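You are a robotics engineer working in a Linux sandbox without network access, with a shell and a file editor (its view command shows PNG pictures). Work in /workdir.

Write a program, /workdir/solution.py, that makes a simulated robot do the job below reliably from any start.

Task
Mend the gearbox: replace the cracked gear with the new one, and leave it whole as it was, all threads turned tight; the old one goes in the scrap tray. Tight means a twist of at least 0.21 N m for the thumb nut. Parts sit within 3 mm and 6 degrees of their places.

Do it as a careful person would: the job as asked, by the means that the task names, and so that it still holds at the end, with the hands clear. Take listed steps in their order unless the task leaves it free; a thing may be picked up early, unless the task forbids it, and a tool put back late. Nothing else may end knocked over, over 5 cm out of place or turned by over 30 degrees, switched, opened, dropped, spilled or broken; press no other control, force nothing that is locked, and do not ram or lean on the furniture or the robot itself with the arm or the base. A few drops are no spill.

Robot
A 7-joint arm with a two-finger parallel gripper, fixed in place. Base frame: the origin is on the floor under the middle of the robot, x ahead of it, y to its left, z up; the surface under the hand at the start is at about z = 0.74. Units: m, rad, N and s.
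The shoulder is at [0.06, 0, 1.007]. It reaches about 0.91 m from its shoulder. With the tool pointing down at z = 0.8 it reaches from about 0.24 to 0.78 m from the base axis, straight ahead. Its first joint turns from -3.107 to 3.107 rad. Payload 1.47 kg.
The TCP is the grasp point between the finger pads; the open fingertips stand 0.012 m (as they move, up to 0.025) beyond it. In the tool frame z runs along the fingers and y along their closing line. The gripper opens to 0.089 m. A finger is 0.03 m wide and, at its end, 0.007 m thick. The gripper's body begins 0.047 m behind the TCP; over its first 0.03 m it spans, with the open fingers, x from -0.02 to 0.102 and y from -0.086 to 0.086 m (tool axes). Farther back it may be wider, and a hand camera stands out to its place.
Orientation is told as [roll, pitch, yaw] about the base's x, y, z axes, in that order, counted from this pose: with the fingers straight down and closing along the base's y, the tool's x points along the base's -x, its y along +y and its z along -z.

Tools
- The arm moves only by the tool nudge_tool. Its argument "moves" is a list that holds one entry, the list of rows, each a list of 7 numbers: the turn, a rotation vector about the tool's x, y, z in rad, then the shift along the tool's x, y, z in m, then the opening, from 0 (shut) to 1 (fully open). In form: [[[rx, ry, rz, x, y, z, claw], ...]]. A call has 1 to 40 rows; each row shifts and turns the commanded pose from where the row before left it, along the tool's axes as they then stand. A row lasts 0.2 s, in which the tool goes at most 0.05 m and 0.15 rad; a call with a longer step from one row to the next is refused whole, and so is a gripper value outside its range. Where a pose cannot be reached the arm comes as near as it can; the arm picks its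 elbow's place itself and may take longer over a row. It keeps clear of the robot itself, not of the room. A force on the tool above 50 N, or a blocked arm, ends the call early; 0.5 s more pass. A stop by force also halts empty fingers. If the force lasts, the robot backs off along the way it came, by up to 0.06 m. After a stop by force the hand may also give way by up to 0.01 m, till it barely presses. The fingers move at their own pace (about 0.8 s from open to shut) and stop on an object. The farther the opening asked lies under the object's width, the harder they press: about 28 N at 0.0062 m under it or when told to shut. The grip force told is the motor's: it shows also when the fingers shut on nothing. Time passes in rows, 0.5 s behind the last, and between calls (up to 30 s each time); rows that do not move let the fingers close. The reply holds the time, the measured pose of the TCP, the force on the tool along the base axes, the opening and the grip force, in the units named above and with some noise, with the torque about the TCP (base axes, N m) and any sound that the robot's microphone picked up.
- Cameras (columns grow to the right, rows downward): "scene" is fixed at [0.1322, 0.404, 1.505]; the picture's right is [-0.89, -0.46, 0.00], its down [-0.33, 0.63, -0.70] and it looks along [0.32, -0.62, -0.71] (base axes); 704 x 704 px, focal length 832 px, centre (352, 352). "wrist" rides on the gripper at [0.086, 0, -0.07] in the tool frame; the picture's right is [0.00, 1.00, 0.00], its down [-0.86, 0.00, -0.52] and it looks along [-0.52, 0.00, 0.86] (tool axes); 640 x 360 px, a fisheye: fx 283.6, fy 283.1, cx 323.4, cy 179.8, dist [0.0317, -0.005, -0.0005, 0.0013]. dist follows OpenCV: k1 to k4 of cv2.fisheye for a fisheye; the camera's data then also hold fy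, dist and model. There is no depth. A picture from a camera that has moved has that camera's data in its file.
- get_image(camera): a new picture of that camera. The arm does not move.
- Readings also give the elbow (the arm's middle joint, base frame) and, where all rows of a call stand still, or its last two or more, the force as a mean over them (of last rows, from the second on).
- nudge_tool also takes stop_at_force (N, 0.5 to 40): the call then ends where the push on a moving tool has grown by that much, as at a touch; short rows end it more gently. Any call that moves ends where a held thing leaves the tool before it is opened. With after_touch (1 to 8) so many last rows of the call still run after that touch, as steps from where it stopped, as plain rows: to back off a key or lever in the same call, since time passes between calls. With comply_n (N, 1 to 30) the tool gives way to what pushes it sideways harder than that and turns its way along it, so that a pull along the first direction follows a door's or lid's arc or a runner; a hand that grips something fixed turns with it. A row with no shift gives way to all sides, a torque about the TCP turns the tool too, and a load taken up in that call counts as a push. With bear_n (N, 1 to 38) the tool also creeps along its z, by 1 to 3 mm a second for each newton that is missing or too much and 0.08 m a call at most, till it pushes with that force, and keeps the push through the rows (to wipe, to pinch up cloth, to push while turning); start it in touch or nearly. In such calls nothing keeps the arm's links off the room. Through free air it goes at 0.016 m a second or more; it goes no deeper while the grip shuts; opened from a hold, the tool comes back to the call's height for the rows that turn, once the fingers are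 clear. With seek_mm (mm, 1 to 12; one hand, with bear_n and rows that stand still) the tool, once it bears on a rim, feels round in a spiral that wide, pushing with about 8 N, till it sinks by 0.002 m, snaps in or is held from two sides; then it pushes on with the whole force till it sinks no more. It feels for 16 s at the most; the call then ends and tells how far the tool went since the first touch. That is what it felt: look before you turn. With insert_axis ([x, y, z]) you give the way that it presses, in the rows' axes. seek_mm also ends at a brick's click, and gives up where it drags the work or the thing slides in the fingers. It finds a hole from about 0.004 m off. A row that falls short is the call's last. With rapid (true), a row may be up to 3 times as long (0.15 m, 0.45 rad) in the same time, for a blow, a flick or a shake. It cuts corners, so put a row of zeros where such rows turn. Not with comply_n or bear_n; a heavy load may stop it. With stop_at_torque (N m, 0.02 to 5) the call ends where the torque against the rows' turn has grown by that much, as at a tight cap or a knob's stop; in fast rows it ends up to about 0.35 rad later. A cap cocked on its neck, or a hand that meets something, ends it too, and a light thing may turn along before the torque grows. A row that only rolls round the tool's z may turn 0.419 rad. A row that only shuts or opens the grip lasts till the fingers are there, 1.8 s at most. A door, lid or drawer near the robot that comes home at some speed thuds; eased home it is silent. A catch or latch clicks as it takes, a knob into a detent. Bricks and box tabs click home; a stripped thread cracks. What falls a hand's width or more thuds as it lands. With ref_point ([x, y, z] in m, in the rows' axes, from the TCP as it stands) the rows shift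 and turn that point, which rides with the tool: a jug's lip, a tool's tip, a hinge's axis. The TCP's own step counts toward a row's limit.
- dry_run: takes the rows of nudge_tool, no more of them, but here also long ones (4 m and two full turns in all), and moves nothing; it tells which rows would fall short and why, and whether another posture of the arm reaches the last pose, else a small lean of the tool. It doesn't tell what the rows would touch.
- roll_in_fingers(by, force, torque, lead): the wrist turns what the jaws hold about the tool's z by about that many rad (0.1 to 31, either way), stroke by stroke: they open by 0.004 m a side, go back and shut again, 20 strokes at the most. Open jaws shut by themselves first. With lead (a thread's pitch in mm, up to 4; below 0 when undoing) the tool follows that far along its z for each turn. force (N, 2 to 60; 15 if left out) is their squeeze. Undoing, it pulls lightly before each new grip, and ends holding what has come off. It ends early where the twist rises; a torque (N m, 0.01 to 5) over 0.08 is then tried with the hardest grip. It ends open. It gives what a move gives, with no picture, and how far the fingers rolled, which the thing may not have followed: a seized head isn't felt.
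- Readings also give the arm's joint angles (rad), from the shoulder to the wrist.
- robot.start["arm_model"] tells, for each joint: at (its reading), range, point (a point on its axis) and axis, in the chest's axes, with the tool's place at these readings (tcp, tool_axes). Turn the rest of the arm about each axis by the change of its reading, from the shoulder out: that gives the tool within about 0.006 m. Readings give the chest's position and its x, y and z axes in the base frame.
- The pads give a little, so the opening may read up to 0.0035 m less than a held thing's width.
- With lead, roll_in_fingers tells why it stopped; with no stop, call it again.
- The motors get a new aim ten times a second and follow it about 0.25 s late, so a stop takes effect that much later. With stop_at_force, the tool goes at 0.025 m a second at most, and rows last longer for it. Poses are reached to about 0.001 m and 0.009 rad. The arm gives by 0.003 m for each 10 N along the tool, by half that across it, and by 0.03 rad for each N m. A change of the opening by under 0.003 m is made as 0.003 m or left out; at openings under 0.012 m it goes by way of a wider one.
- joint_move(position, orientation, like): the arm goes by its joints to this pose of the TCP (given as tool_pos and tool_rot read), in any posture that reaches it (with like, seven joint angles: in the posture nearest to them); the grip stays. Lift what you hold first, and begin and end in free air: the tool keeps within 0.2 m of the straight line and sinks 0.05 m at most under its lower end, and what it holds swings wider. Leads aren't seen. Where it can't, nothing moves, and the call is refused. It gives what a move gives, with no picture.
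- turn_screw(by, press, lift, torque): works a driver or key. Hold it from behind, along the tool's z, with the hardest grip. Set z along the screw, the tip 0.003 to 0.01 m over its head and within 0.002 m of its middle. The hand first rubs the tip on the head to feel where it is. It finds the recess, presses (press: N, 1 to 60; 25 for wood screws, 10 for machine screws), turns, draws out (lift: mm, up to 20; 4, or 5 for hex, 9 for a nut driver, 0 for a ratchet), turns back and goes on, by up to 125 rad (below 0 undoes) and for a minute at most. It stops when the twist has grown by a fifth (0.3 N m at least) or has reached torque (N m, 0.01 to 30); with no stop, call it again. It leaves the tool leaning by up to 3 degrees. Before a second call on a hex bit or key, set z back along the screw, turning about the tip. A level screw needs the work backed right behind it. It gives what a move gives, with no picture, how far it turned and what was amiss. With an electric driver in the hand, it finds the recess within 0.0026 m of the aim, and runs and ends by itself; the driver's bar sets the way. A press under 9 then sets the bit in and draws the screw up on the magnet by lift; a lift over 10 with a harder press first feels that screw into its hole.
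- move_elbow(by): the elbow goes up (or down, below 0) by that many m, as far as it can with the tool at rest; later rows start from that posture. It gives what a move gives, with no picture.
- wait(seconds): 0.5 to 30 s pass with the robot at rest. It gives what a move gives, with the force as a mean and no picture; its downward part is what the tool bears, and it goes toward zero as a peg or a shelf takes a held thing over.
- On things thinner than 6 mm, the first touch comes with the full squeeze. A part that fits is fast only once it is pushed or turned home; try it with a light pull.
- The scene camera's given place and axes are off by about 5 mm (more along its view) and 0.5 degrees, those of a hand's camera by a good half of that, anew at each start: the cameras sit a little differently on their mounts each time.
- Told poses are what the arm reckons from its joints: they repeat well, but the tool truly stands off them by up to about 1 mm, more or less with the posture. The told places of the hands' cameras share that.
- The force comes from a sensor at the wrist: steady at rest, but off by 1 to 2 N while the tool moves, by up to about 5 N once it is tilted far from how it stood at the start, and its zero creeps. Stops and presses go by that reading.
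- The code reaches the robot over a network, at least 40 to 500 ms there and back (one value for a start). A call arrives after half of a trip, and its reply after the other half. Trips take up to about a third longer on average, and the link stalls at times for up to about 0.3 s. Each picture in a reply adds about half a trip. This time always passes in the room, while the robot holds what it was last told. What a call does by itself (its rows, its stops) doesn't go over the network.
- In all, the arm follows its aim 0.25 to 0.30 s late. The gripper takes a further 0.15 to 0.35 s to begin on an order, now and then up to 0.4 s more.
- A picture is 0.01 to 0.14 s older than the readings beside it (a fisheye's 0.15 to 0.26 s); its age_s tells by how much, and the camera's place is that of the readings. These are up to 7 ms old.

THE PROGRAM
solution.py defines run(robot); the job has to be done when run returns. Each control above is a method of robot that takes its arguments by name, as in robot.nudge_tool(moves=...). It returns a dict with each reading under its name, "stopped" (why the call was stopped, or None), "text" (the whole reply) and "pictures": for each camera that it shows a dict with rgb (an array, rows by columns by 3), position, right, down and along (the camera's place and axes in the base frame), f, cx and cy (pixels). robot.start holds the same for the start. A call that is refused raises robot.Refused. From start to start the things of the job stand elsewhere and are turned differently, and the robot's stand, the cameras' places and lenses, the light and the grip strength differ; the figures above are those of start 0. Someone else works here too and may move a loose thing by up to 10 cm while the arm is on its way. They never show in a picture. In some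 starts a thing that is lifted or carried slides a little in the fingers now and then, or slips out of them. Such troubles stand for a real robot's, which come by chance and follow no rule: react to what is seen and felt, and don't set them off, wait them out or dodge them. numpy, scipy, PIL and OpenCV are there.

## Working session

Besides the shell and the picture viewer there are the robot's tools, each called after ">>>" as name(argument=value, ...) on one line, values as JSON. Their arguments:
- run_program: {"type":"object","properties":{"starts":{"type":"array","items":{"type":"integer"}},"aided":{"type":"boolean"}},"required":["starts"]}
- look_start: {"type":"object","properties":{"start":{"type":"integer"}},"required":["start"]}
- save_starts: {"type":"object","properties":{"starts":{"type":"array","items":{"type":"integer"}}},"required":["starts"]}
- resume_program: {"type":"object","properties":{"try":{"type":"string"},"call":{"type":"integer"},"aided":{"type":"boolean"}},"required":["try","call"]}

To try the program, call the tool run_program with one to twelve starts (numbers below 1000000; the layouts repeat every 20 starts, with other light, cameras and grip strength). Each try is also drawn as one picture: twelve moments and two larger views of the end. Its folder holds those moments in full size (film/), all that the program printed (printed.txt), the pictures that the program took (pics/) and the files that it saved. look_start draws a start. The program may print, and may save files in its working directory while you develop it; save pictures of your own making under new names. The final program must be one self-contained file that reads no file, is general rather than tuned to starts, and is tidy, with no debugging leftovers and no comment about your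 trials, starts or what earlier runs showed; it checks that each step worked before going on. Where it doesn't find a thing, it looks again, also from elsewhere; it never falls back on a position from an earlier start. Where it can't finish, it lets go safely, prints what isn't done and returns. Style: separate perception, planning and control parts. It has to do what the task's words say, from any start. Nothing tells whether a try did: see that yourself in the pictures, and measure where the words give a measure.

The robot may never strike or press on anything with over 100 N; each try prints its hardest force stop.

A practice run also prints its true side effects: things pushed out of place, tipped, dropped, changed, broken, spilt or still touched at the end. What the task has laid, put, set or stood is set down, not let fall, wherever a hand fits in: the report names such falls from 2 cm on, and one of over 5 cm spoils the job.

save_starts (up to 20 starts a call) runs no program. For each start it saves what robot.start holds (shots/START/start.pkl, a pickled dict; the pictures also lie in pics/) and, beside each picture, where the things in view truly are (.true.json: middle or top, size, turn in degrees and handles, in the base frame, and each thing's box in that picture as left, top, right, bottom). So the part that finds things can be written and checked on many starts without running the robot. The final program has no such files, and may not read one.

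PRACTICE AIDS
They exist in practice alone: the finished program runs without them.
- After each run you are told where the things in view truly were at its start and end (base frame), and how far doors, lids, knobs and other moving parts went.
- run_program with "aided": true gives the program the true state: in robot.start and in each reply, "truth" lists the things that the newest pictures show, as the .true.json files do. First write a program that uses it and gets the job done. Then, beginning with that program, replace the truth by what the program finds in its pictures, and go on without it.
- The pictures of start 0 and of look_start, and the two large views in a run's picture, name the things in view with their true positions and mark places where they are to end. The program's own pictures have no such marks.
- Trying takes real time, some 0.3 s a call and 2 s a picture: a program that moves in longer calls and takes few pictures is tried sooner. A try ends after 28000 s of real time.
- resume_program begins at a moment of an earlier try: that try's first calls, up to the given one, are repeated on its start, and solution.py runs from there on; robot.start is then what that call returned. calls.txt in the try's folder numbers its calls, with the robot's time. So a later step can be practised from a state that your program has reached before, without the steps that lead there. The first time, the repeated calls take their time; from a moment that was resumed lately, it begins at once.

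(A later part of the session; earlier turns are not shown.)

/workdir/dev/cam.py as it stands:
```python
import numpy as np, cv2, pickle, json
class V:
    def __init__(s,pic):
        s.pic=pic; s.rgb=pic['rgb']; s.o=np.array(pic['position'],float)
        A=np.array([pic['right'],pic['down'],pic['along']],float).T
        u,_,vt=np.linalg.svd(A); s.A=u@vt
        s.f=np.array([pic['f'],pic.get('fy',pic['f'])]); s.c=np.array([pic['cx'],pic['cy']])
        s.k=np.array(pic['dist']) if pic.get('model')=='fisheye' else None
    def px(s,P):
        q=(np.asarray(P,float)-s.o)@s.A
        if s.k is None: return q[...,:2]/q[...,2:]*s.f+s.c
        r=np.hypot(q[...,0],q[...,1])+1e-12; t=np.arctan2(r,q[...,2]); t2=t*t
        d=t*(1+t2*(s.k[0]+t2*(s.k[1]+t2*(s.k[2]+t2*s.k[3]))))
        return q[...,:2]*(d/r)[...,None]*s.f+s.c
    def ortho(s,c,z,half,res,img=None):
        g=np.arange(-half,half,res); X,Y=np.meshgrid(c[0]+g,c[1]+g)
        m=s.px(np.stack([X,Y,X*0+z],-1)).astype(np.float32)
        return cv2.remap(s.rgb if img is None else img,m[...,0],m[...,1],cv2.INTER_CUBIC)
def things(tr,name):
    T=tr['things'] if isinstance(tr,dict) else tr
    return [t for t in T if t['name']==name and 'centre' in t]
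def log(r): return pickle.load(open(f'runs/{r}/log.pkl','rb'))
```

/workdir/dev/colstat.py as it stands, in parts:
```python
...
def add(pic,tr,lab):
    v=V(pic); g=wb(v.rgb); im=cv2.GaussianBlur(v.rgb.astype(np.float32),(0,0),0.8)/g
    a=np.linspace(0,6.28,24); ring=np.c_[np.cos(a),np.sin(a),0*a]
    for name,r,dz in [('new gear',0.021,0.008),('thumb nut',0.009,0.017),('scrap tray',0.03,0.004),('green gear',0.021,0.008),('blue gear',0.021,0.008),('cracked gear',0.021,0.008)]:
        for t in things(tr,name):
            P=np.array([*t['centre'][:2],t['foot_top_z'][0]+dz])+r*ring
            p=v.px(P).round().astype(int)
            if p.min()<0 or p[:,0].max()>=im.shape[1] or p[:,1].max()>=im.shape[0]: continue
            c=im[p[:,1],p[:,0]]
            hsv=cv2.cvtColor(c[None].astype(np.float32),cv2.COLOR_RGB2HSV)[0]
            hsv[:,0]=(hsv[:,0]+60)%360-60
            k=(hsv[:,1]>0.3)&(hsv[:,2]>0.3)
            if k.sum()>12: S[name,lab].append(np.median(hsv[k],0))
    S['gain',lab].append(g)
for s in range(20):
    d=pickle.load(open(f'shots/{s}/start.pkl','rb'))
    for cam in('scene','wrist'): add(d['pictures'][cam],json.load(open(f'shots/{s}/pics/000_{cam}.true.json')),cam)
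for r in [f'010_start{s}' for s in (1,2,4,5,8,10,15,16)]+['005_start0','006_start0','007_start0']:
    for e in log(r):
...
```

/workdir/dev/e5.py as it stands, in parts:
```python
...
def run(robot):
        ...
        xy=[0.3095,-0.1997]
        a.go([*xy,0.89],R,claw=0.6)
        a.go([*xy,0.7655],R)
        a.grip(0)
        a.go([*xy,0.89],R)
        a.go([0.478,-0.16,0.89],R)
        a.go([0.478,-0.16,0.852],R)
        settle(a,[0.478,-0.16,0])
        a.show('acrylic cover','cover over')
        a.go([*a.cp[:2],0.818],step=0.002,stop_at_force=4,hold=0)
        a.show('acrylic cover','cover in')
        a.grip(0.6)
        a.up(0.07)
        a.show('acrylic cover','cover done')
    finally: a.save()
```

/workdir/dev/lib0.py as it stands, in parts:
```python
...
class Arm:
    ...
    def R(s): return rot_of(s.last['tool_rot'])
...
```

View /workdir/view/a.png

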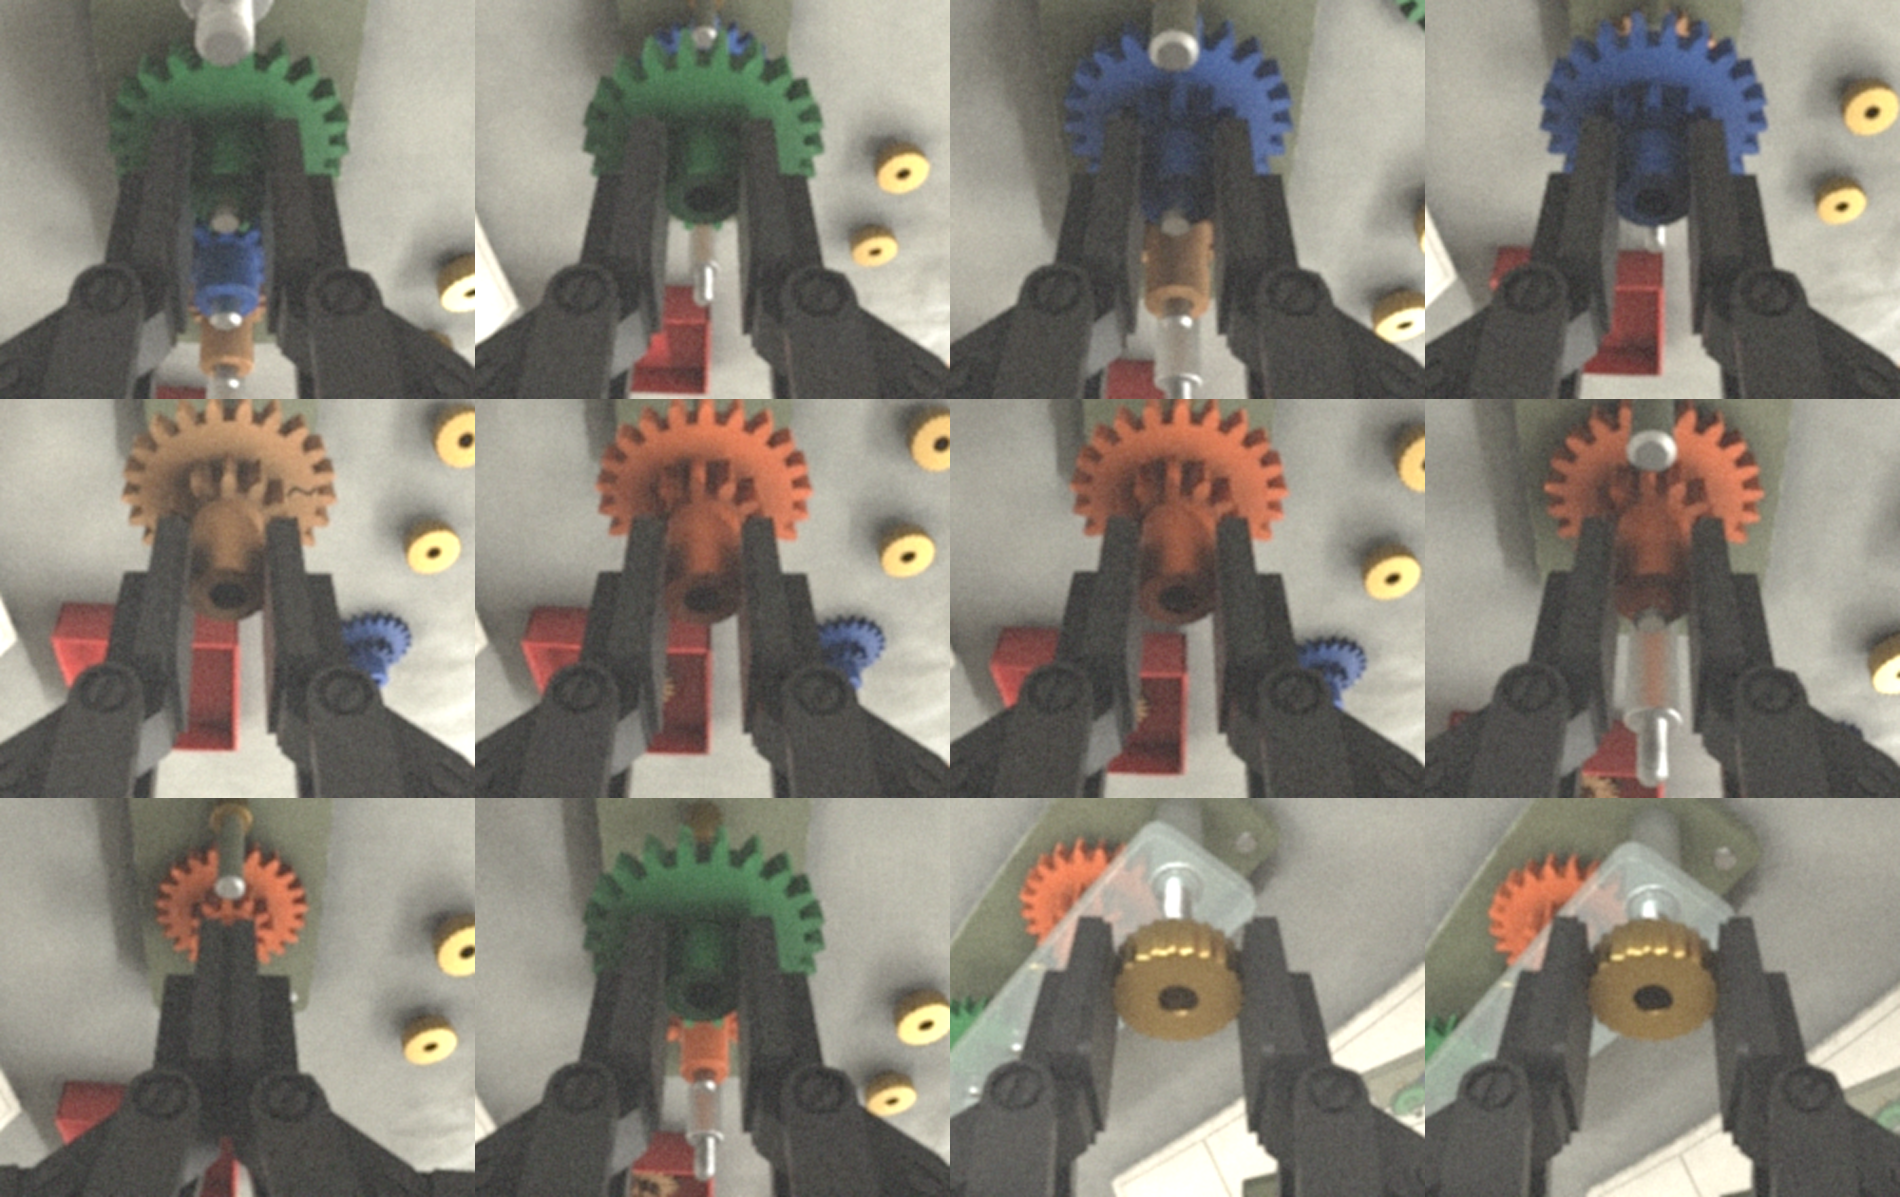

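```bash
mkdir -p /workdir/src && cd /workdir && cat > dev/t1.py <<'E'
import sys; sys.path.insert(0,'dev')
from cam import *
from scipy.optimize import least_squares, minimize
from scipy.spatial.transform import Rotation as Rot
np.set_printoptions(precision=2,suppress=True,linewidth=200)
def wb(rgb):
    a=cv2.resize(rgb,None,fx=0.25,fy=0.25,interpolation=cv2.INTER_AREA).reshape(-1,3).astype(np.float32)
    a=a[(a.min(1)>45)&(a.max(1)<235)]
    q=np.log(a[:,[0,2]]/a[:,[1]]); k=np.abs(q).max(1)<0.3
    m=np.median(q[k],0)
    for r in (0.1,0.05,0.04,0.04):
        k=np.linalg.norm(q-m,axis=1)<r; m=q[k].mean(0)
    return np.median(a[k],0)
def samp(im,p):
    from scipy.ndimage import map_coordinates
    return map_coordinates(im,[p[...,1],p[...,0]],order=1,mode='nearest')
def ncc(a,w):
    a=a-a.mean(-1,keepdims=True); w=w-w.mean()
    return (a*w).sum(-1)/np.sqrt((a*a).sum(-1)*(w*w).sum()+1e-12)
def polar(rs,n):
    t=np.arange(n)*2*np.pi/n; R,T=np.meshgrid(rs,t); return R.ravel(),T.ravel()
def resp(v,mode):
    im=cv2.GaussianBlur(v.rgb.astype(np.float32),(0,0),0.7)/wb(v.rgb)
    hsv=cv2.cvtColor(im,cv2.COLOR_RGB2HSV)
    ch=hsv[...,1]*hsv[...,2]
    dh=np.maximum(np.abs((hsv[...,0]-40+180)%360-180)-14,0)
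    g=np.exp(-(dh/12)**2)
    return ch*g if mode=='lin' else g*ch/(hsv[...,2]+0.3)
def fit(v,im,c,z,which,RO=0.0143,TH=0.0105):
    if which=='hole':
        r,t=polar(np.arange(0.0012,0.0075,0.0006),32); w=np.tanh((r-0.0042)/0.0006); P=np.c_[r*np.cos(t),r*np.sin(t),0*r]
    else:
        r,t=polar(RO+np.arange(-0.0024,0.0025,0.0006),72); w=-np.tanh((r-RO)/0.0007)
        d=v.o[:2]-c; near=np.cos(t)*d[0]+np.sin(t)*d[1]>RO
        P=np.c_[r*np.cos(t),r*np.sin(t),-TH*near]
    f=lambda X: ncc(samp(im,v.px(P[None]+np.c_[X,np.full(len(X),z)][:,None])),w)
    x=np.array(c,float)
    for h in (0.006,0.0015,0.0004,0.0001):
        g=np.linspace(-h,h,11); X=x+np.stack(np.meshgrid(g,g),-1).reshape(-1,2); s=f(X); x=X[s.argmax()]
    return x,s.max()
def ba(obs,N0):
    def res(x):
        out=[]
        for v,k,px in obs:
            w=V(v.pic); w.o=w.o+w.A@x[:3]; w.A=w.A@Rot.from_rotvec(x[3:6]).as_matrix()
            out+=list((w.px([*x[6+2*k:8+2*k],0.827])-px)/0.4)
        return np.r_[out,x[:3]/0.003,x[3:6]/0.01]
    r=least_squares(res,np.r_[np.zeros(6),N0.ravel()],loss='soft_l1',x_scale=0.001)
    return r.x,r.fun[:-6].reshape(-1,2)*0.4
if __name__=='__main__':
  for which,mode in [('hole','lin'),('hole','sat'),('rim','sat')]:
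    print(which,mode)
    for s in (1,2,4,5,8,10,15,16):
        L=[e for e in log(f'010_start{s}') if e['cam']=='wrist']
        N=np.array([t['centre'][:2] for t in things(L[1]['truth'],'thumb nut')])
        obs=[];sc=[]
        for e in L:
            if e['tag'] in ('grip','new'): continue
            v=V(e['pic']); im=resp(v,mode)
            for k in range(2):
                p=v.px([*N[k],0.827])
                if not(60<p[0]<580 and 30<p[1]<230): continue
                x,q=fit(v,im,N[k],0.827,which)
                if q>0.6: obs.append((v,k,v.px([*x,0.827]))); sc.append(q)
        x,r=ba(obs,N)
        print(s,len(obs),'t',x[:3]*1e3,'r',np.degrees(x[3:6]),'err',(x[6:]-N.ravel())*1e3,'len %.2f'%(1e3*np.linalg.norm(x[6:8]-x[8:10])),'rms %.2f max %.2f'%(np.sqrt((r**2).mean()),np.abs(r).max()),'q %.2f'%min(sc))
E
python dev/t1.py
```

```text
hole lin
1 12 t [-0.58 -0.59  4.71] r [-0.02 -0.42  0.08] err [1.17 0.54 1.05 0.13] len 184.05 rms 0.30 max 0.72 q 0.93
2 11 t [ 0.44 -0.45  1.23] r [-0.28 -0.09 -0.1 ] err [-1.23 -1.07 -1.26 -0.8 ] len 183.73 rms 0.29 max 0.62 q 0.93
4 12 t [ 2.44 -2.78 -4.84] r [-0.3   0.19  0.04] err [0.58 1.24 1.08 0.99] len 184.38 rms 0.29 max 0.69 q 0.94
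5 12 t [-1.34 -1.01 -0.68] r [-0.36 -0.01 -0.07] err [-0.93 -1.29 -0.92 -1.4 ] len 183.94 rms 0.27 max 0.76 q 0.80
8 12 t [ 2.05 -2.02  2.86] r [-0.08  0.1   0.12] err [-1.42  0.95 -1.3   0.69] len 184.12 rms 0.22 max 0.51 q 0.92
10 12 t [-0.26  1.99  1.28] r [-0.34  0.06  0.37] err [ 0.09  0.65 -0.25  0.84] len 183.81 rms 0.27 max 0.62 q 0.86
15 12 t [2.08 2.68 0.37] r [-0.29  0.04 -0.27] err [-1.07  0.52 -1.12  0.14] len 184.38 rms 0.25 max 0.70 q 0.91
16 12 t [-1.57  1.6  -9.23] r [-0.02 -0.04 -0.28] err [-0.33 -0.68 -0.14 -1.01] len 184.21 rms 0.16 max 0.34 q 0.93
hole sat
1 12 t [-0.57 -0.83  3.91] r [-0.17 -0.44 -0.01] err [1.37 0.46 1.18 0.33] len 183.80 rms 0.46 max 1.12 q 0.68
2 11 t [ 0.41 -0.74  0.93] r [-0.45 -0.08 -0.13] err [-1.2  -1.11 -1.13 -0.7 ] len 183.58 rms 0.42 max 1.21 q 0.84
4 12 t [ 2.41 -2.89 -5.47] r [-0.4   0.19 -0.04] err [0.77 1.07 1.17 1.25] len 184.00 rms 0.47 max 1.22 q 0.71
5 11 t [-1.31 -1.37 -1.04] r [-0.58  0.   -0.07] err [-0.94 -1.3  -1.07 -1.14] len 183.64 rms 0.49 max 1.27 q 0.81
8 12 t [ 2.07 -2.21  2.4 ] r [-0.21  0.08  0.03] err [-1.28  0.88 -1.2   0.91] len 183.88 rms 0.48 max 1.25 q 0.72
10 12 t [-0.26  1.86  0.86] r [-0.45  0.07  0.31] err [ 0.11  0.47 -0.1   0.92] len 183.55 rms 0.60 max 1.82 q 0.65
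15 12 t [2.05 2.69 0.03] r [-0.35  0.03 -0.33] err [-0.92  0.34 -0.9   0.19] len 184.15 rms 0.36 max 0.98 q 0.78
16 12 t [-1.57  1.39 -9.71] r [-0.15 -0.04 -0.32] err [-0.16 -0.78 -0.07 -0.78] len 183.92 rms 0.50 max 1.56 q 0.72
rim sat
1 12 t [-1.29 -1.02  6.19] r [ 0.13 -0.17  0.07] err [ 0.9   0.53  1.42 -0.02] len 184.61 rms 0.33 max 0.88 q 0.78
2 12 t [ 0.47 -1.11  2.56] r [-0.25 -0.1  -0.12] err [-1.16 -1.24 -1.31 -1.26] len 184.02 rms 0.39 max 0.98 q 0.73
4 12 t [ 2.2  -3.28 -3.19] r [-0.21  0.24  0.14] err [0.55 1.17 1.24 0.44] len 184.86 rms 0.32 max 1.25 q 0.88
5 12 t [-1.71 -1.57  0.89] r [-0.29  0.17  0.12] err [-1.02 -1.34 -0.76 -1.74] len 184.31 rms 0.30 max 0.82 q 0.76
8 12 t [ 1.79 -2.45  3.92] r [0.03 0.18 0.16] err [-1.3   0.94 -0.87  0.49] len 184.47 rms 0.19 max 0.43 q 0.91
10 12 t [-0.96  1.34  2.55] r [-0.28  0.3   0.41] err [ 0.06  0.76 -0.1   0.28] len 184.48 rms 0.27 max 0.51 q 0.85
15 12 t [1.94 1.95 1.97] r [-0.23  0.11 -0.16] err [-0.99  0.31 -1.29 -0.29] len 184.60 rms 0.22 max 0.58 q 0.92
16 12 t [-1.85  0.86 -7.4 ] r [ 0.08  0.08 -0.05] err [-0.28 -0.81  0.34 -1.36] len 184.68 rms 0.33 max 0.80 q 0.70
```

```bash
cd /workdir && cat dev/e6.py dev/e7.py | head -70; echo ----; grep -v TRUTH runs/008_start0/printed.txt | cut -c1-330 | sed -n '34,52p'; echo ---; grep -n -i -E "seek|felt|sank|sink" runs/009_start0/printed.txt | cut -c1-500
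```

```text
def settle(a,p,tol=0.0005):
    for i in range(4):
        e=np.array(p)-a.p
        if np.linalg.norm(e[:2])<tol: break
        a.go(a.cp+0.8*e*[1,1,0],hold=1)
def run(robot):
    a=Arm(robot)
    R=down(np.pi/2)
    try:
        for y,xy,off in [(-0.068,[0.3703,-0.0205],0),(-0.252,[0.369,-0.0895],0.001)]:
            a.go([*xy,0.87],R,claw=0.5)
            a.pic('above')
            a.go([*xy,0.769],R)
            a.grip(0)
            a.go([*xy,0.87],R)
            a.go([0.478+off,y,0.87],R)
            a.spin(-2.75-a.q7)
            a.go([0.478+off,y,0.858])
            settle(a,[0.478+off,y,0])
            a.show('thumb nut','over')
            a.go([*a.cp[:2],0.84],step=0.002,stop_at_force=4,hold=0)
            a.show('thumb nut','on')
            for i in range(9):
                if i==0: r=a.spin(5.5,rate=0.3,bear_n=4,stop_at_torque=0.15,hold=0)
                else: r=a.spin(5.5,dz=0.0011,rate=0.4,stop_at_torque=0.12,hold=0)
                a.show('thumb nut','turn')
                if r['stopped']: break
                a.grip(0.45)
                a.spin(-2.75-a.q7,hold=0)
                a.grip(0)
            for i in range(8 if off==0 else 3):
                a.spin(0.05,hold=2)
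                a.show('thumb nut','tight')
            a.grip(0.45)
            a.up(0.05)
            a.show('thumb nut','done')
    finally: a.save()
def run(robot):
    a=Arm(robot)
    try:
        a.spin(4.2,dz=0.0008,rate=0.4,hold=1)
        for i in range(14):
            a.spin(0.08,hold=2)
            T=[]
            for k in range(6): T.append(robot.wait(seconds=0.5)['ft_torque'])
            T=np.array(T); print('  Tz',T[:,2],'Tx',T[:,0])
            a.show('thumb nut','tight')
            if np.median(T[:,2])>0.15: break
        a.grip(0.45)
        a.spin(-3.0,hold=0)
        a.note('roll',robot.roll_in_fingers(by=2,force=30,torque=0.3,lead=1.25),full=True); a.sync()
        a.show('thumb nut','roll')
        a.note('roll',robot.roll_in_fingers(by=2,force=60,torque=0.4,lead=1.25),full=True); a.sync()
        a.show('thumb nut','roll')
        a.note('roll',robot.roll_in_fingers(by=2,force=60,torque=1.0,lead=1.25),full=True); a.sync()
        a.show('thumb nut','roll')
        a.grip(0)
        for i in range(10):
            a.spin(-0.03,hold=2)
            T=[]
            for k in range(4): T.append(robot.wait(seconds=0.5)['ft_torque'])
            T=np.array(T); print('  Tz',T[:,2],'Tx',T[:,0])
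            a.show('thumb nut','undo')
    finally: a.save()
----
gripper_force: 0.1
joint angles: [-0.133, 0.058, -0.028, 2.389, 0.003, 0.693, -0.148]
elbow: [0.1289, -0.0111, 1.2961]
chest position: [0.0001, 0.0, 1.0069]
chest axes: [[1.0, 0.0, 0.0], [0.0, 1.0, 0.0], [0.0, 0.0, 1.0]]
fingers rolled: 0.489
strokes: 2
stopped: the twist at the wrist rose to the torque asked for 
KEYS ['stopped', 'text', 'clock', 'tool_pos', 'tool_rot', 'ft_force', 'mean force', 'ft_torque', 'grip_width', 'gripper_force', 'joint angles', 'elbow', 'chest position', 'chest axes', 'fingers rolled', 'strokes', 'truth', 'pictures'] []
16 roll 
 clock: 668.0
tool_pos: [0.4791, -0.0678, 0.836]
tool_rot: [0.0, 0.002, 3.046]
ft_force: [0.2, -0.3, -0.4]
mean force: [0.09, -0.29, -0.38]
ft_torque: [0.03, 0.03, -0.01]
grip_width: 0.0428
gripper_force: 0.0
joint angles: [-0.127, 0.059, -0.033, 2.389, 0.003, 0.691, -0.066]
---
29:23 seek t 385.4 p [0.478, -0.118, 0.8138] r [-0.008, -0.005, 1.572] F [-0.86, 0.14, 0.96] T [-0.01, 0.04, 0.0] w 0.0176 28.1 q7 0.86 stopped in row 3: it sank and bears again, or is held from two sides; the commanded pose is now the measured one ['the tool went since the first touch: [-0.0024, -0.0002, -0.0497]', 'stopped in row 3: it sank and bears again, or is held from two sides; the commanded pose is now the measured one']
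```

```bash
cd /workdir && python - <<'E'
import sys; sys.path.insert(0,'dev')
from t1 import *
L=log('005_start0'); M=log('006_start0')
rows=[]
for e,z in [(L[4],0.748),(L[5],0.748),(L[8],0.748),(L[14],0.748),(L[1],0.81),(L[3],None),(M[19],None)]:
    v=V(e['pic']); t=things(e['truth'],'acrylic cover')[0]; z=t['foot_top_z'][1]
    im=v.rgb.astype(np.float32)/wb(v.rgb)
    o=v.ortho(t['centre'],z,0.125,0.0005,im).transpose(1,0,2)[185:315]
    g=cv2.GaussianBlur(o,(0,0),1.5)+0.02
    b=np.log(g[...,2]/g[...,0]); y=np.log(g.mean(2))
    f=lambda a: np.repeat(np.clip(a,0,255).astype(np.uint8)[...,None],3,2)
    rows.append(np.hstack([np.clip(o[...,::-1]*140,0,255).astype(np.uint8),f(100+b*700),f(128+y*250)]))
cv2.imwrite('view/a.png',np.vstack(rows))
E
```

```text
<stdin>:10: RuntimeWarning: invalid value encountered in log
<stdin>:11: RuntimeWarning: invalid value encountered in cast
```

View /workdir/view/a.png

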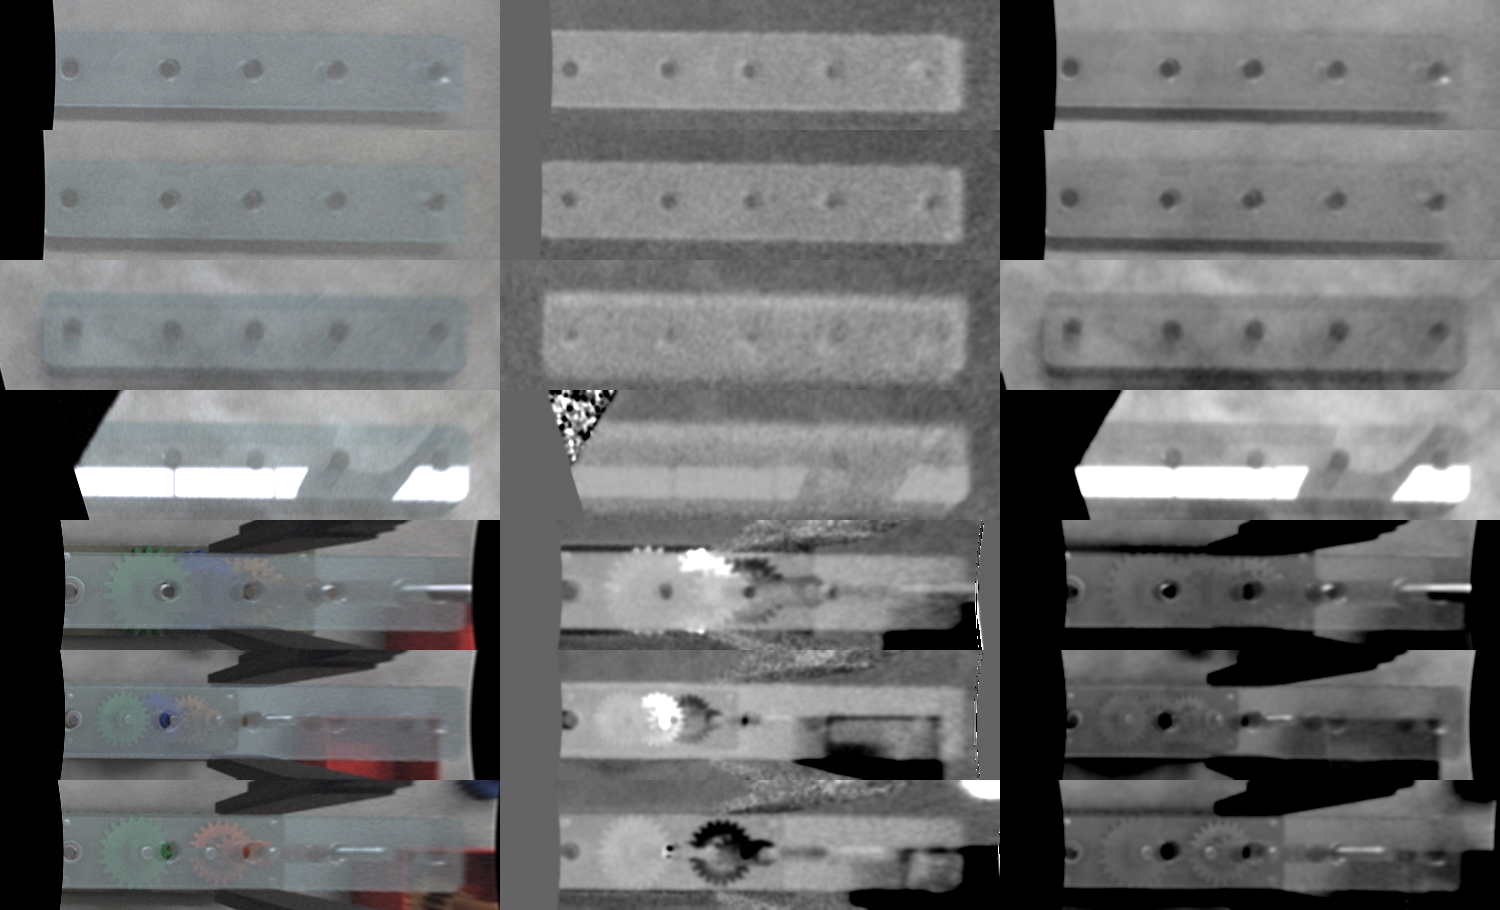

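```bash
cd /workdir && cat > src/a_head.py <<'E'
"""Mend the gearbox: swap its cracked gear for the new one and close it up again.

The file has five parts: the things of the job, perception, planning, control and the job itself.
Lengths are in metres and angles in radians; places are in the base frame unless said otherwise.
"""
from dataclasses import dataclass, field

import cv2
import numpy as np
from scipy import ndimage, optimize
from scipy.spatial.transform import Rotation

# ======================================================================================
# The things of the job
# ======================================================================================

X, Y, Z = np.eye(3)

NOMINAL_TABLE = 0.74        # the true height is felt before the work begins
STUD_STATION = 0.092        # the studs, along the box from its middle
SHAFT_PITCH = 0.042
STUD_TOP = 0.082            # heights over the table
SHAFT_TOP = 0.068
PLATE_TOP = 0.016
PLATE_HALF = (0.112, 0.036)
THREAD_PITCH = 0.00125
TEETH = 22
WHEEL_TOP = 0.008           # a gear's big wheel, over the gear's foot
BORE = 0.0043               # radius of the holes in gears, nuts and cover
COVER_HALF = (0.106, 0.019)
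COVER_HOLES = (-STUD_STATION, -SHAFT_PITCH, 0.0, SHAFT_PITCH, STUD_STATION)
TRAY_HALF = (0.065, 0.055)
TRAY_FLOOR = 0.004

FULL_OPENING = 0.089
FINGERTIP = 0.0245          # beyond the TCP, with the fingers half open or less


@dataclass(frozen=True)
class Kind:
    """What is known of a sort of thing before it is seen."""
    shape: str
    hue: tuple              # middle and half width, in degrees
    radius: float
    height: float
    width: float = 0.0      # between the fingers
    depth: float = 0.0      # how far the fingertips go below its top
    seat: float = 0.0       # its foot over the table, when it sits in the gearbox

    @property
    def grip_height(self):
        """The TCP over the thing's foot while it is held."""
        return self.height - self.depth + FINGERTIP


NUT = Kind("nut", (41, 12), 0.0148, 0.017, 0.029, 0.013, 0.070)
COVER = Kind("cover", (205, 30), COVER_HALF[1], 0.008, 0.038, 0.007, 0.062)
GREEN = Kind("gear", (137, 20), 0.030, 0.024, 0.0175, 0.012, 0.037)
BLUE = Kind("gear", (226, 15), 0.030, 0.034, 0.0175, 0.012, 0.027)
CRACKED = Kind("gear", (24, 4), 0.030, 0.044, 0.0175, 0.016, 0.017)
NEW = Kind("gear", (12, 3), 0.030, 0.044, 0.0175, 0.016, 0.017)
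TRAY = Kind("tray", (-1, 3), TRAY_HALF[1], 0.030)


def turn_about(axis, angle):
    return Rotation.from_rotvec(np.multiply.outer(angle, axis)).as_matrix()


def wrap(angle, period=2 * np.pi):
    return (angle + period / 2) % period - period / 2


def flat_distance(a, b):
    return float(np.hypot(a[0] - b[0], a[1] - b[1]))


@dataclass(frozen=True)
class Pose:
    """A frame. A thing's frame stands in the middle of its foot, with z up through it."""
    pos: np.ndarray
    axes: np.ndarray = field(default_factory=lambda: np.eye(3))

    @classmethod
    def upright(cls, pos, yaw=0.0):
        return cls(np.array(pos, float), turn_about(Z, yaw))

    @property
    def yaw(self):
        return float(np.arctan2(self.axes[1, 0], self.axes[0, 0]))

    def place(self, points):
        return self.pos + np.asarray(points, float) @ self.axes.T

    def local(self, points):
        return (np.asarray(points, float) - self.pos) @ self.axes

    def compose(self, inner):
        return Pose(self.place(inner.pos), self.axes @ inner.axes)

    def relative(self, other):
        return Pose(self.local(other.pos), self.axes.T @ other.axes)


@dataclass(eq=False)
class Part:
    """One loose thing, where it was last known to be, and its station along the box."""
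    name: str
    kind: Kind
    station: float = 0.0
    pose: Pose = None
    mounted: bool = False


class Trouble(Exception):
    """A step did not work."""


class Slipped(Trouble):
    """The thing in the hand has left it."""

E
cat > src/b_perception.py <<'E'

# ======================================================================================
# Perception
# ======================================================================================

class Camera:
    """The geometry of one picture. `mount` corrects the told place: a shift and a turn."""

    def __init__(self, picture, mount=np.zeros(6)):
        told = np.column_stack([picture["right"], picture["down"], picture["along"]])
        told = Rotation.from_matrix(told).as_matrix()
        self.pose = Pose(np.asarray(picture["position"]) + told @ mount[:3],
                         told @ Rotation.from_rotvec(mount[3:]).as_matrix())
        self.focal = np.array([picture["f"], picture.get("fy", picture["f"])])
        self.centre = np.array([picture["cx"], picture["cy"]])
        self.fisheye = picture["dist"] if picture.get("model") == "fisheye" else None

    def project(self, points):
        q = self.pose.local(points)
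        if self.fisheye is None:
            return q[..., :2] / np.maximum(q[..., 2:], 1e-6) * self.focal + self.centre
        radius = np.hypot(q[..., 0], q[..., 1]) + 1e-12
        angle = np.arctan2(radius, q[..., 2])
        bent = angle * np.polyval([*self.fisheye[::-1], 1.0], angle ** 2)
        return q[..., :2] * (bent / radius)[..., None] * self.focal + self.centre


def table_colour(rgb):
    """The commonest greyish colour in a picture, which serves as its white."""
    pixels = cv2.resize(rgb, None, fx=0.25, fy=0.25, interpolation=cv2.INTER_AREA)
    pixels = pixels.reshape(-1, 3).astype(np.float32) + 1
    tint = np.log(pixels[:, [0, 2]] / pixels[:, [1]])
    usable = (pixels.min(1) > 45) & (pixels.max(1) < 240) & (np.abs(tint).max(1) < 0.35)
    chosen = usable if usable.any() else np.ones(len(pixels), bool)
    for width in (0.1, 0.05, 0.04, 0.04):
        close = usable & (np.linalg.norm(tint - np.median(tint[chosen], 0), axis=1) < width)
        chosen = close if close.any() else chosen
    return np.median(pixels[chosen], 0)


def box_points(xs, ys, zs):
    axes = [np.linspace(*ends, 4) for ends in (xs, ys, zs)]
    return np.stack(np.meshgrid(*axes), -1).reshape(-1, 3)


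def finger_blocks(opening):
    """Blocks in the tool frame that enclose the fingers and their links."""
    inner = opening / 2
    tip = np.interp(opening, [0.05, FULL_OPENING], [0.0255, 0.015])
    blocks = [box_points((-0.014, 0.014), (inner, inner + 0.0095), (-0.025, tip)),
              box_points((-0.014, 0.014), (inner, inner + 0.018), (-0.025, tip - 0.016)),
              box_points((-0.018, 0.018), (inner + 0.004, inner + 0.026), (-0.04, tip - 0.037)),
              box_points((-0.020, 0.020), (inner + 0.004, inner + 0.05), (-0.06, tip - 0.05))]
    return [block * [1, side, 1] for block in blocks for side in (1, -1)]


class View:
    """A white-balanced picture that can be read at points in space."""

    def __init__(self, picture, mount=np.zeros(6), tool=None, opening=FULL_OPENING):
        self.picture, self.tool, self.opening = picture, tool, opening
        self.camera = Camera(picture, mount)
        rgb = np.ascontiguousarray(picture["rgb"])
        self.colour = cv2.GaussianBlur(rgb.astype(np.float32), (0, 0), 0.7) / table_colour(rgb)
        self.hidden = np.zeros(rgb.shape[:2], np.uint8)
        self.channels = {}
        if self.camera.fisheye is not None:
            rows, columns = np.indices(self.hidden.shape)
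            rim = np.hypot(columns - self.camera.centre[0], rows - self.camera.centre[1])
            self.hidden[rim > 0.475 * rgb.shape[1]] = 1
        if tool is not None:
            for block in finger_blocks(opening):
                self.hide(tool.place(block))

    def remounted(self, mount):
        return View(self.picture, mount, self.tool, self.opening)

    def hide(self, points):
        """Leave out what lies within the outline of these points."""
        hull = cv2.convexHull(np.round(self.camera.project(points)).astype(np.int32))
        cv2.fillConvexPoly(self.hidden, hull, 1)
        cv2.polylines(self.hidden, [hull], True, 1, 3)
        self.channels.clear()

    def channel(self, name):
        """One number for each pixel; NaN where the room is hidden."""
        if name not in self.channels:
            image = self._compute(*name).astype(np.float32)
            self.channels[name] = np.where(self.hidden, np.float32("nan"), image)
        return self.channels[name]

    def _compute(self, what, kind=None):
        if what == "light":
            return np.minimum(self.colour.mean(2), 1.4)
        smooth = cv2.GaussianBlur(self.colour, (0, 0), 1.0) + 0.05
        if what == "bluish":
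            return np.clip(np.log(smooth[..., 2] / smooth[..., 0]), -0.03, 0.13)
        if what == "plain":
            light = np.log(smooth.mean(2))
            slope = np.hypot(*np.gradient(light))
            grey = np.log(smooth.max(2) / smooth.min(2)) < 0.11
            return grey & (light > -0.65) & (slope < 0.035)
        hue, saturation, value = cv2.split(cv2.cvtColor(self.colour, cv2.COLOR_RGB2HSV))
        off = np.maximum(np.abs(wrap(hue - kind.hue[0], 360)) - kind.hue[1], 0)
        if what == "paint":
            return saturation * value * np.exp(-(off / 8) ** 2)
        return (off < 2.5) & (saturation > 0.27) & (value > 0.25)

    def read(self, name, points):
        """The channel at an array of points (rows by columns by 3)."""
        pixels = self.camera.project(points).astype(np.float32)
        return cv2.remap(self.channel(name), pixels, None, cv2.INTER_LINEAR,
                         borderMode=cv2.BORDER_CONSTANT, borderValue=float("nan"))


def level_grid(centre, z, reach, step):
    """Points on a level square, indexed by x and y."""
    line = np.arange(-reach, reach + step / 2, step)
    xs, ys = np.meshgrid(centre[0] + line, centre[1] + line, indexing="ij")
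    return np.stack([xs, ys, np.full_like(xs, z)], -1)


# ---------------------------------------------------------------- patterns and their fit

@dataclass
class Pattern:
    """Points on a thing and how a channel should vary over them.

    `ripple` is a part of that variation whose phase is unknown, as with a gear's teeth.
    """
    channel: tuple
    points: np.ndarray
    shade: np.ndarray
    ripple: np.ndarray = None
    weight: float = 1.0

    def scores(self, view, positions, axes):
        """The correlation with the picture, for each of many poses."""
        values = view.read(self.channel, positions[:, None] + self.points @ axes.transpose(0, 2, 1))
        seen = np.isfinite(values)
        count = seen.sum(1) + 1e-9
        values = np.where(seen, values, 0)
        values = (values - (values.sum(1) / count)[:, None]) * seen
        match = values @ self.shade
        power = seen @ self.shade ** 2 - (seen @ self.shade) ** 2 / count
        if self.ripple is not None:
            match += np.hypot(values @ self.ripple.real, values @ self.ripple.imag)
            power += seen @ np.abs(self.ripple) ** 2 / 2
        correlation = match / np.sqrt(np.maximum(power, 0) * (values ** 2).sum(1) + 1e-9)
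        return correlation * np.minimum(count / (0.35 * len(self.points)), 1)


def rings(radii, count, height, centre=0.0):
    radius, angle = (a.ravel() for a in np.meshgrid(radii, np.arange(count) * 2 * np.pi / count))
    points = np.column_stack([centre + radius * np.cos(angle), radius * np.sin(angle),
                              np.full_like(radius, height)])
    return points, radius, angle


def hole_pattern(channel, height, centre=0.0, weight=1.0):
    points, radius, _ = rings(np.arange(0.0012, 0.0075, 0.0007), 24, height, centre)
    return Pattern(channel, points, np.tanh((radius - BORE) / 0.0006), weight=weight)


def wheel_pattern(kind):
    points, radius, angle = rings(np.arange(0.022, 0.0331, 0.0012), 5 * TEETH, WHEEL_TOP)
    filled = np.interp(radius, [0.0238, 0.025, 0.0292, 0.0305], [1.0, 0.66, 0.3, 0.0])
    ripple = 2 / np.pi * np.sin(np.pi * filled) * np.exp(1j * TEETH * angle)
    return Pattern(("paint", kind), points, filled, ripple)


def knurl_pattern(kind):
    points, radius, _ = rings(np.arange(0.0105, 0.021, 0.0015), 36, kind.height - 0.005)
    return Pattern(("tinted", kind), points, -np.tanh((radius - kind.radius - 0.0005) / 0.002),
                   weight=0.3)


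def outline(half, inset=0.0, step=0.004):
    """Points along a rectangle round the origin."""
    a, b = half[0] - inset, half[1] - inset
    xs = np.linspace(-a, a, int(2 * half[0] / step) + 1)
    ys = np.linspace(-b, b, int(2 * half[1] / step) + 1)
    return np.array([(x, side * b, 0) for x in xs for side in (1, -1)]
                    + [(side * a, y, 0) for y in ys for side in (1, -1)])


def edge_pattern(channel, half, height, insets, step=0.004):
    bands = [outline(half, inset, step) + height * Z for inset in insets]
    shade = np.repeat(np.tanh(np.array(insets) / (0.3 * max(insets))), len(bands[0]))
    return Pattern(channel, np.vstack(bands), shade)


def patterns_of(kind):
    if kind.shape == "gear":
        return [wheel_pattern(kind), hole_pattern(("paint", kind), kind.height, weight=0.7)]
    if kind.shape == "nut":
        return [hole_pattern(("paint", kind), kind.height), knurl_pattern(kind)]
    if kind.shape == "cover":
        holes = [hole_pattern(("light",), kind.height, centre, 0.2) for centre in COVER_HOLES]
        insets = (-0.005, -0.003, -0.001, 0.001, 0.003, 0.005)
        return [edge_pattern(("bluish",), COVER_HALF, kind.height - 0.002, insets, 0.002), *holes]
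    insets = (-0.012, -0.007, -0.002, 0.002, 0.007, 0.012)
    return [edge_pattern(("tinted", kind), TRAY_HALF, kind.height - 0.004, insets)]


def fit_pose(view, patterns, start, shifts, turns=(), pivot=0.0):
    """Move a thing's pose till its patterns match the picture best.

    `shifts` and `turns` are vectors: each is a way the pose may move, and its length how far.
    The turns go about the point `pivot` above the foot. Gives the pose and each pattern's score.
    """
    twists = np.array([[*s, 0, 0, 0] for s in shifts] + [[0, 0, 0, *t] for t in turns])

    def poses(amounts):
        twist = np.atleast_2d(amounts) @ twists
        axes = Rotation.from_rotvec(twist[:, 3:]).as_matrix() @ start.axes
        return start.place(pivot * Z) + twist[:, :3] - pivot * axes[:, :, 2], axes

    def misfit(amounts):
        tried = poses(amounts)
        return -sum(p.weight * p.scores(view, *tried) for p in patterns)

    line = np.linspace(-1, 1, {1: 25, 2: 19, 3: 9}.get(len(twists), 5))
    grid = np.stack(np.meshgrid(*[line] * len(twists)), -1).reshape(-1, len(twists))
    best = grid[np.argmin(misfit(grid))]
    simplex = best + np.vstack([np.zeros(len(twists)), np.eye(len(twists))]) * (line[1] - line[0]) / 2
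    best = optimize.minimize(lambda a: misfit(a)[0] + max(np.abs(a).max() - 1.3, 0), best,
                             method="Nelder-Mead",
                             options=dict(initial_simplex=simplex, xatol=0.003, fatol=1e-4)).x
    positions, axes = poses(best)
    return Pose(positions[0], axes[0]), [float(p.scores(view, positions, axes)[0]) for p in patterns]


# ---------------------------------------------------------------- finding things

GOOD_MATCH = {"gear": (0.6, 0.5), "nut": (0.65, 0.4), "cover": (0.55,), "tray": (0.6,)}


def is_match(kind, scores):
    return all(score > least for score, least in zip(scores, GOOD_MATCH[kind.shape]))


def peaks(response, least, apart):
    """Indices of the local maxima of a map, the highest first."""
    found = np.argwhere((response == ndimage.maximum_filter(response, apart)) & (response > least))
    kept = []
    for index in sorted(map(tuple, found), key=lambda i: -response[i]):
        if all(np.hypot(index[0] - k[0], index[1] - k[1]) > apart / 2 for k in kept):
            kept.append(index)
    return kept


def round_blobs(view, kind, foot, centre, reach):
    """Places where a patch of the thing's colour and size shows."""
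    step = 0.002
    grid = level_grid(centre, foot + min(kind.height, 0.014), reach, step)
    mask = np.nan_to_num(view.read(("tinted", kind), grid))
    size = kind.radius / step
    distance = np.hypot(*np.mgrid[-int(2 * size):int(2 * size) + 1, -int(2 * size):int(2 * size) + 1])
    inside, around = distance < size, (distance > 1.4 * size) & (distance < 2 * size)
    response = cv2.filter2D(mask, -1, inside / inside.sum() - around / around.sum(),
                            borderType=cv2.BORDER_CONSTANT)
    return [Pose.upright([*grid[i][:2], foot]) for i in peaks(response, 0.25, int(2 * size))[:8]]


def oblong_blobs(view, kind, foot, centre, reach):
    """Places and headings where a rectangle of the thing's colour and size shows."""
    step = 0.003
    half, name = (COVER_HALF, ("bluish",)) if kind is COVER else (TRAY_HALF, ("tinted", kind))
    grid = level_grid(centre, foot + 0.7 * kind.height, reach + half[0], step)
    image = view.read(name, grid)
    if kind is COVER:
        image = np.clip(image, 0, 0.08) / 0.08
    image = np.nan_to_num(image)
    window = level_grid((0, 0), 0, step * int(1.5 * half[0] / step), step)
    headings = np.arange(0, np.pi, np.pi / 36)
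    responses = []
    for heading in headings:
        beyond = (np.abs(Pose.upright(np.zeros(3), heading).local(window)[..., :2]) - half).max(-1)
        inside, around = beyond < 0, (beyond > 0.004) & (beyond < 0.016)
        responses.append(cv2.filter2D(image, -1, inside / inside.sum() - around / around.sum(),
                                      borderType=cv2.BORDER_CONSTANT))
    best, heading = np.max(responses, 0), headings[np.argmax(responses, 0)]
    return [Pose.upright([*grid[i][:2], foot], heading[i]) for i in peaks(best, 0.25, 25)[:3]]


def measure(view, kind, guess, slack=0.008):
    """The exact pose of an upright thing near a guess, or None if it does not show there."""
    turns = {"cover": [0.06 * Z], "tray": [0.15 * Z]}.get(kind.shape, [])
    pose, scores = fit_pose(view, patterns_of(kind), guess, [slack * X, slack * Y], turns)
    return pose if is_match(kind, scores) else None


def find_all(view, kind, foot, centre, reach):
    """Every upright thing of a kind that stands at height `foot` within reach of a place."""
    blobs = round_blobs if kind.shape in ("gear", "nut") else oblong_blobs
    found = (measure(view, kind, guess) for guess in blobs(view, kind, foot, centre, reach))
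    return sorted((p for p in found if p is not None), key=lambda p: flat_distance(p.pos, centre))


def find_gearbox(view, table):
    """The box's frame, x pointing from the green gear to the cracked one, or None.

    It shows as two nuts the right way apart, with the gears' colours between them.
    """
    nuts = [p.pos for p in round_blobs(view, NUT, table + NUT.seat, (0.45, 0.0), 0.75)]
    best, best_score = None, 0.0
    for first in nuts:
        for second in nuts:
            error = abs(flat_distance(first, second) - 2 * STUD_STATION)
            if error > 0.018:
                continue
            way = second - first
            box = Pose.upright([*(first + way / 2)[:2], table], np.arctan2(way[1], way[0]))
            shares = []
            for kind, station in ((GREEN, -SHAFT_PITCH), (BLUE, 0.0)):
                disc = rings(np.arange(0.01, 0.032, 0.003), 36, kind.seat + WHEEL_TOP, station)[0]
                shares.append(np.nan_to_num(view.read(("gear train", kind), box.place(disc)[None])).mean())
            score = min(shares) * (1 - error / 0.03)
            if min(shares) > 0.02 and score > best_score:
                best, best_score = box, score
    return best


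def calibrate(sightings, studs, height):
    """Solve for the hand camera's mount and the two studs' places.

    A sighting is a picture, a stud's number and the pixel of the hole in that stud's nut,
    whose top is at `height`. Gives the mount, the places and the error left, in pixels.
    """
    def errors(unknown):
        places = unknown[6:].reshape(2, 2)
        return np.concatenate([Camera(picture, unknown[:6]).project([*places[stud], height]) - pixel
                               for picture, stud, pixel in sightings])

    def residuals(unknown):
        spacing = flat_distance(unknown[6:8], unknown[8:]) - 2 * STUD_STATION
        return np.r_[errors(unknown) / 0.4, unknown[:3] / 0.005, unknown[3:6] / 0.008, spacing / 0.0005]

    unknown = optimize.least_squares(residuals, np.r_[np.zeros(6), np.ravel(studs)],
                                     loss="soft_l1", x_scale=0.001).x
    return unknown[:6], unknown[6:].reshape(2, 2), float(np.median(np.abs(errors(unknown))))


class TableMap:
    """Which parts of the table round the gearbox are seen to be bare."""
    STEP = 0.005

    def __init__(self, views, box):
        self.grid = level_grid(box.pos, box.pos[2], 0.42, self.STEP)
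        looks = np.array([view.read(("plain",), self.grid) for view in views])
        self.seen = np.isfinite(looks).any(0)
        bare = ndimage.binary_opening(self.seen & ~(looks < 0.5).any(0), iterations=2)
        labels, count = ndimage.label(bare)
        near = np.linalg.norm(self.grid - box.pos, axis=-1) < 0.2
        sizes = ndimage.sum(near, labels, np.arange(1, count + 1))
        self.bare = np.isin(labels, 1 + np.flatnonzero(sizes > 0.3 * sizes.max(initial=0)))
E
sed -i 's/("gear train", kind)/("tinted", kind)/' src/b_perception.py
cat > dev/sol.py <<'E'
import sys,glob,pickle,json,time
exec(''.join(open(f).read() for f in sorted(glob.glob('/workdir/src/[a-e]_*.py'))))
np.set_printoptions(precision=2,suppress=True,linewidth=200)
def things(tr,name):
    T=tr['things'] if isinstance(tr,dict) else tr
    return [t for t in T if t['name']==name and 'centre' in t]
def log(r): return pickle.load(open(f'/workdir/runs/{r}/log.pkl','rb'))
def tool_of(pos,rot): return Pose(np.array(pos,float),Rotation.from_euler('xyz',rot).as_matrix()@np.diag([-1.,1,-1]))
def view_of(e,mount=np.zeros(6)):
    return View(e['pic'],mount,tool_of(e['pos'],e['rot']),e['w']) if e['cam']=='wrist' else View(e['pic'])
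def foot(t): return np.array([*t['centre'][:2],t['foot_top_z'][0]])
E
cat > dev/t2.py <<'E'
exec(open('/workdir/dev/sol.py').read())
for s in range(20):
    d=pickle.load(open(f'shots/{s}/start.pkl','rb')); tr=json.load(open(f'shots/{s}/pics/000_scene.true.json'))
    g=foot(things(tr,'green gear')[0]); k=foot(things(tr,'cracked gear')[0]); c=(g+k)/2; psi=np.arctan2(*(k-g)[1::-1])
    out=[]
    for cam in('scene','wrist'):
        t=time.time()
        v=View(d['pictures'][cam]) if cam=='scene' else View(d['pictures'][cam],np.zeros(6),tool_of(d['tool_pos'],d['tool_rot']),d['grip_width'])
        b=find_gearbox(v,0.74)
        out.append(None if b is None else (round(1e3*flat_distance(b.pos,c),1),round(np.degrees(wrap(b.yaw-psi)),1),round(time.time()-t,2)))
    print(s,*[str(o).replace('np.float64','') for o in out])
E
python dev/t2.py
```

```text
0 (15.0, (-0.6), 0.13) (1.4, (-0.6), 0.08)
1 (22.6, (-0.4), 0.08) (4.9, (0.0), 0.08)
2 (5.7, (0.0), 0.09) (7.3, (1.9), 0.07)
3 (15.9, (-0.4), 0.09) (7.6, (0.4), 0.08)
4 (1.6, (0.0), 0.09) (4.7, (0.4), 0.07)
5 (13.5, (0.5), 0.08) (3.8, (-2.2), 0.08)
6 (2.2, (-0.6), 0.09) (4.5, (0.0), 0.08)
7 (7.2, (0.0), 0.09) (5.0, (-0.6), 0.07)
8 (6.0, (0.5), 0.09) (4.7, (0.9), 0.07)
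9 (5.7, (0.0), 0.08) None
10 (3.2, (-0.6), 0.09) (5.1, (0.6), 0.07)
11 (5.5, (-0.0), 0.09) (9.5, (-0.5), 0.08)
12 (6.3, (0.0), 0.08) (11.2, (-1.3), 0.1)
13 (16.8, (-0.6), 0.09) (3.6, (0.0), 0.08)
14 (4.3, (0.0), 0.08) (9.2, (0.0), 0.07)
15 (4.0, (0.0), 0.08) (6.3, (0.0), 0.07)
16 (12.9, (-0.4), 0.08) (2.5, (-0.5), 0.07)
17 (9.4, (-1.3), 0.08) (2.0, (0.0), 0.07)
18 (12.7, (-0.4), 0.08) (2.9, (0.0), 0.08)
19 (17.0, (0.6), 0.09) (5.1, (0.6), 0.08)
```

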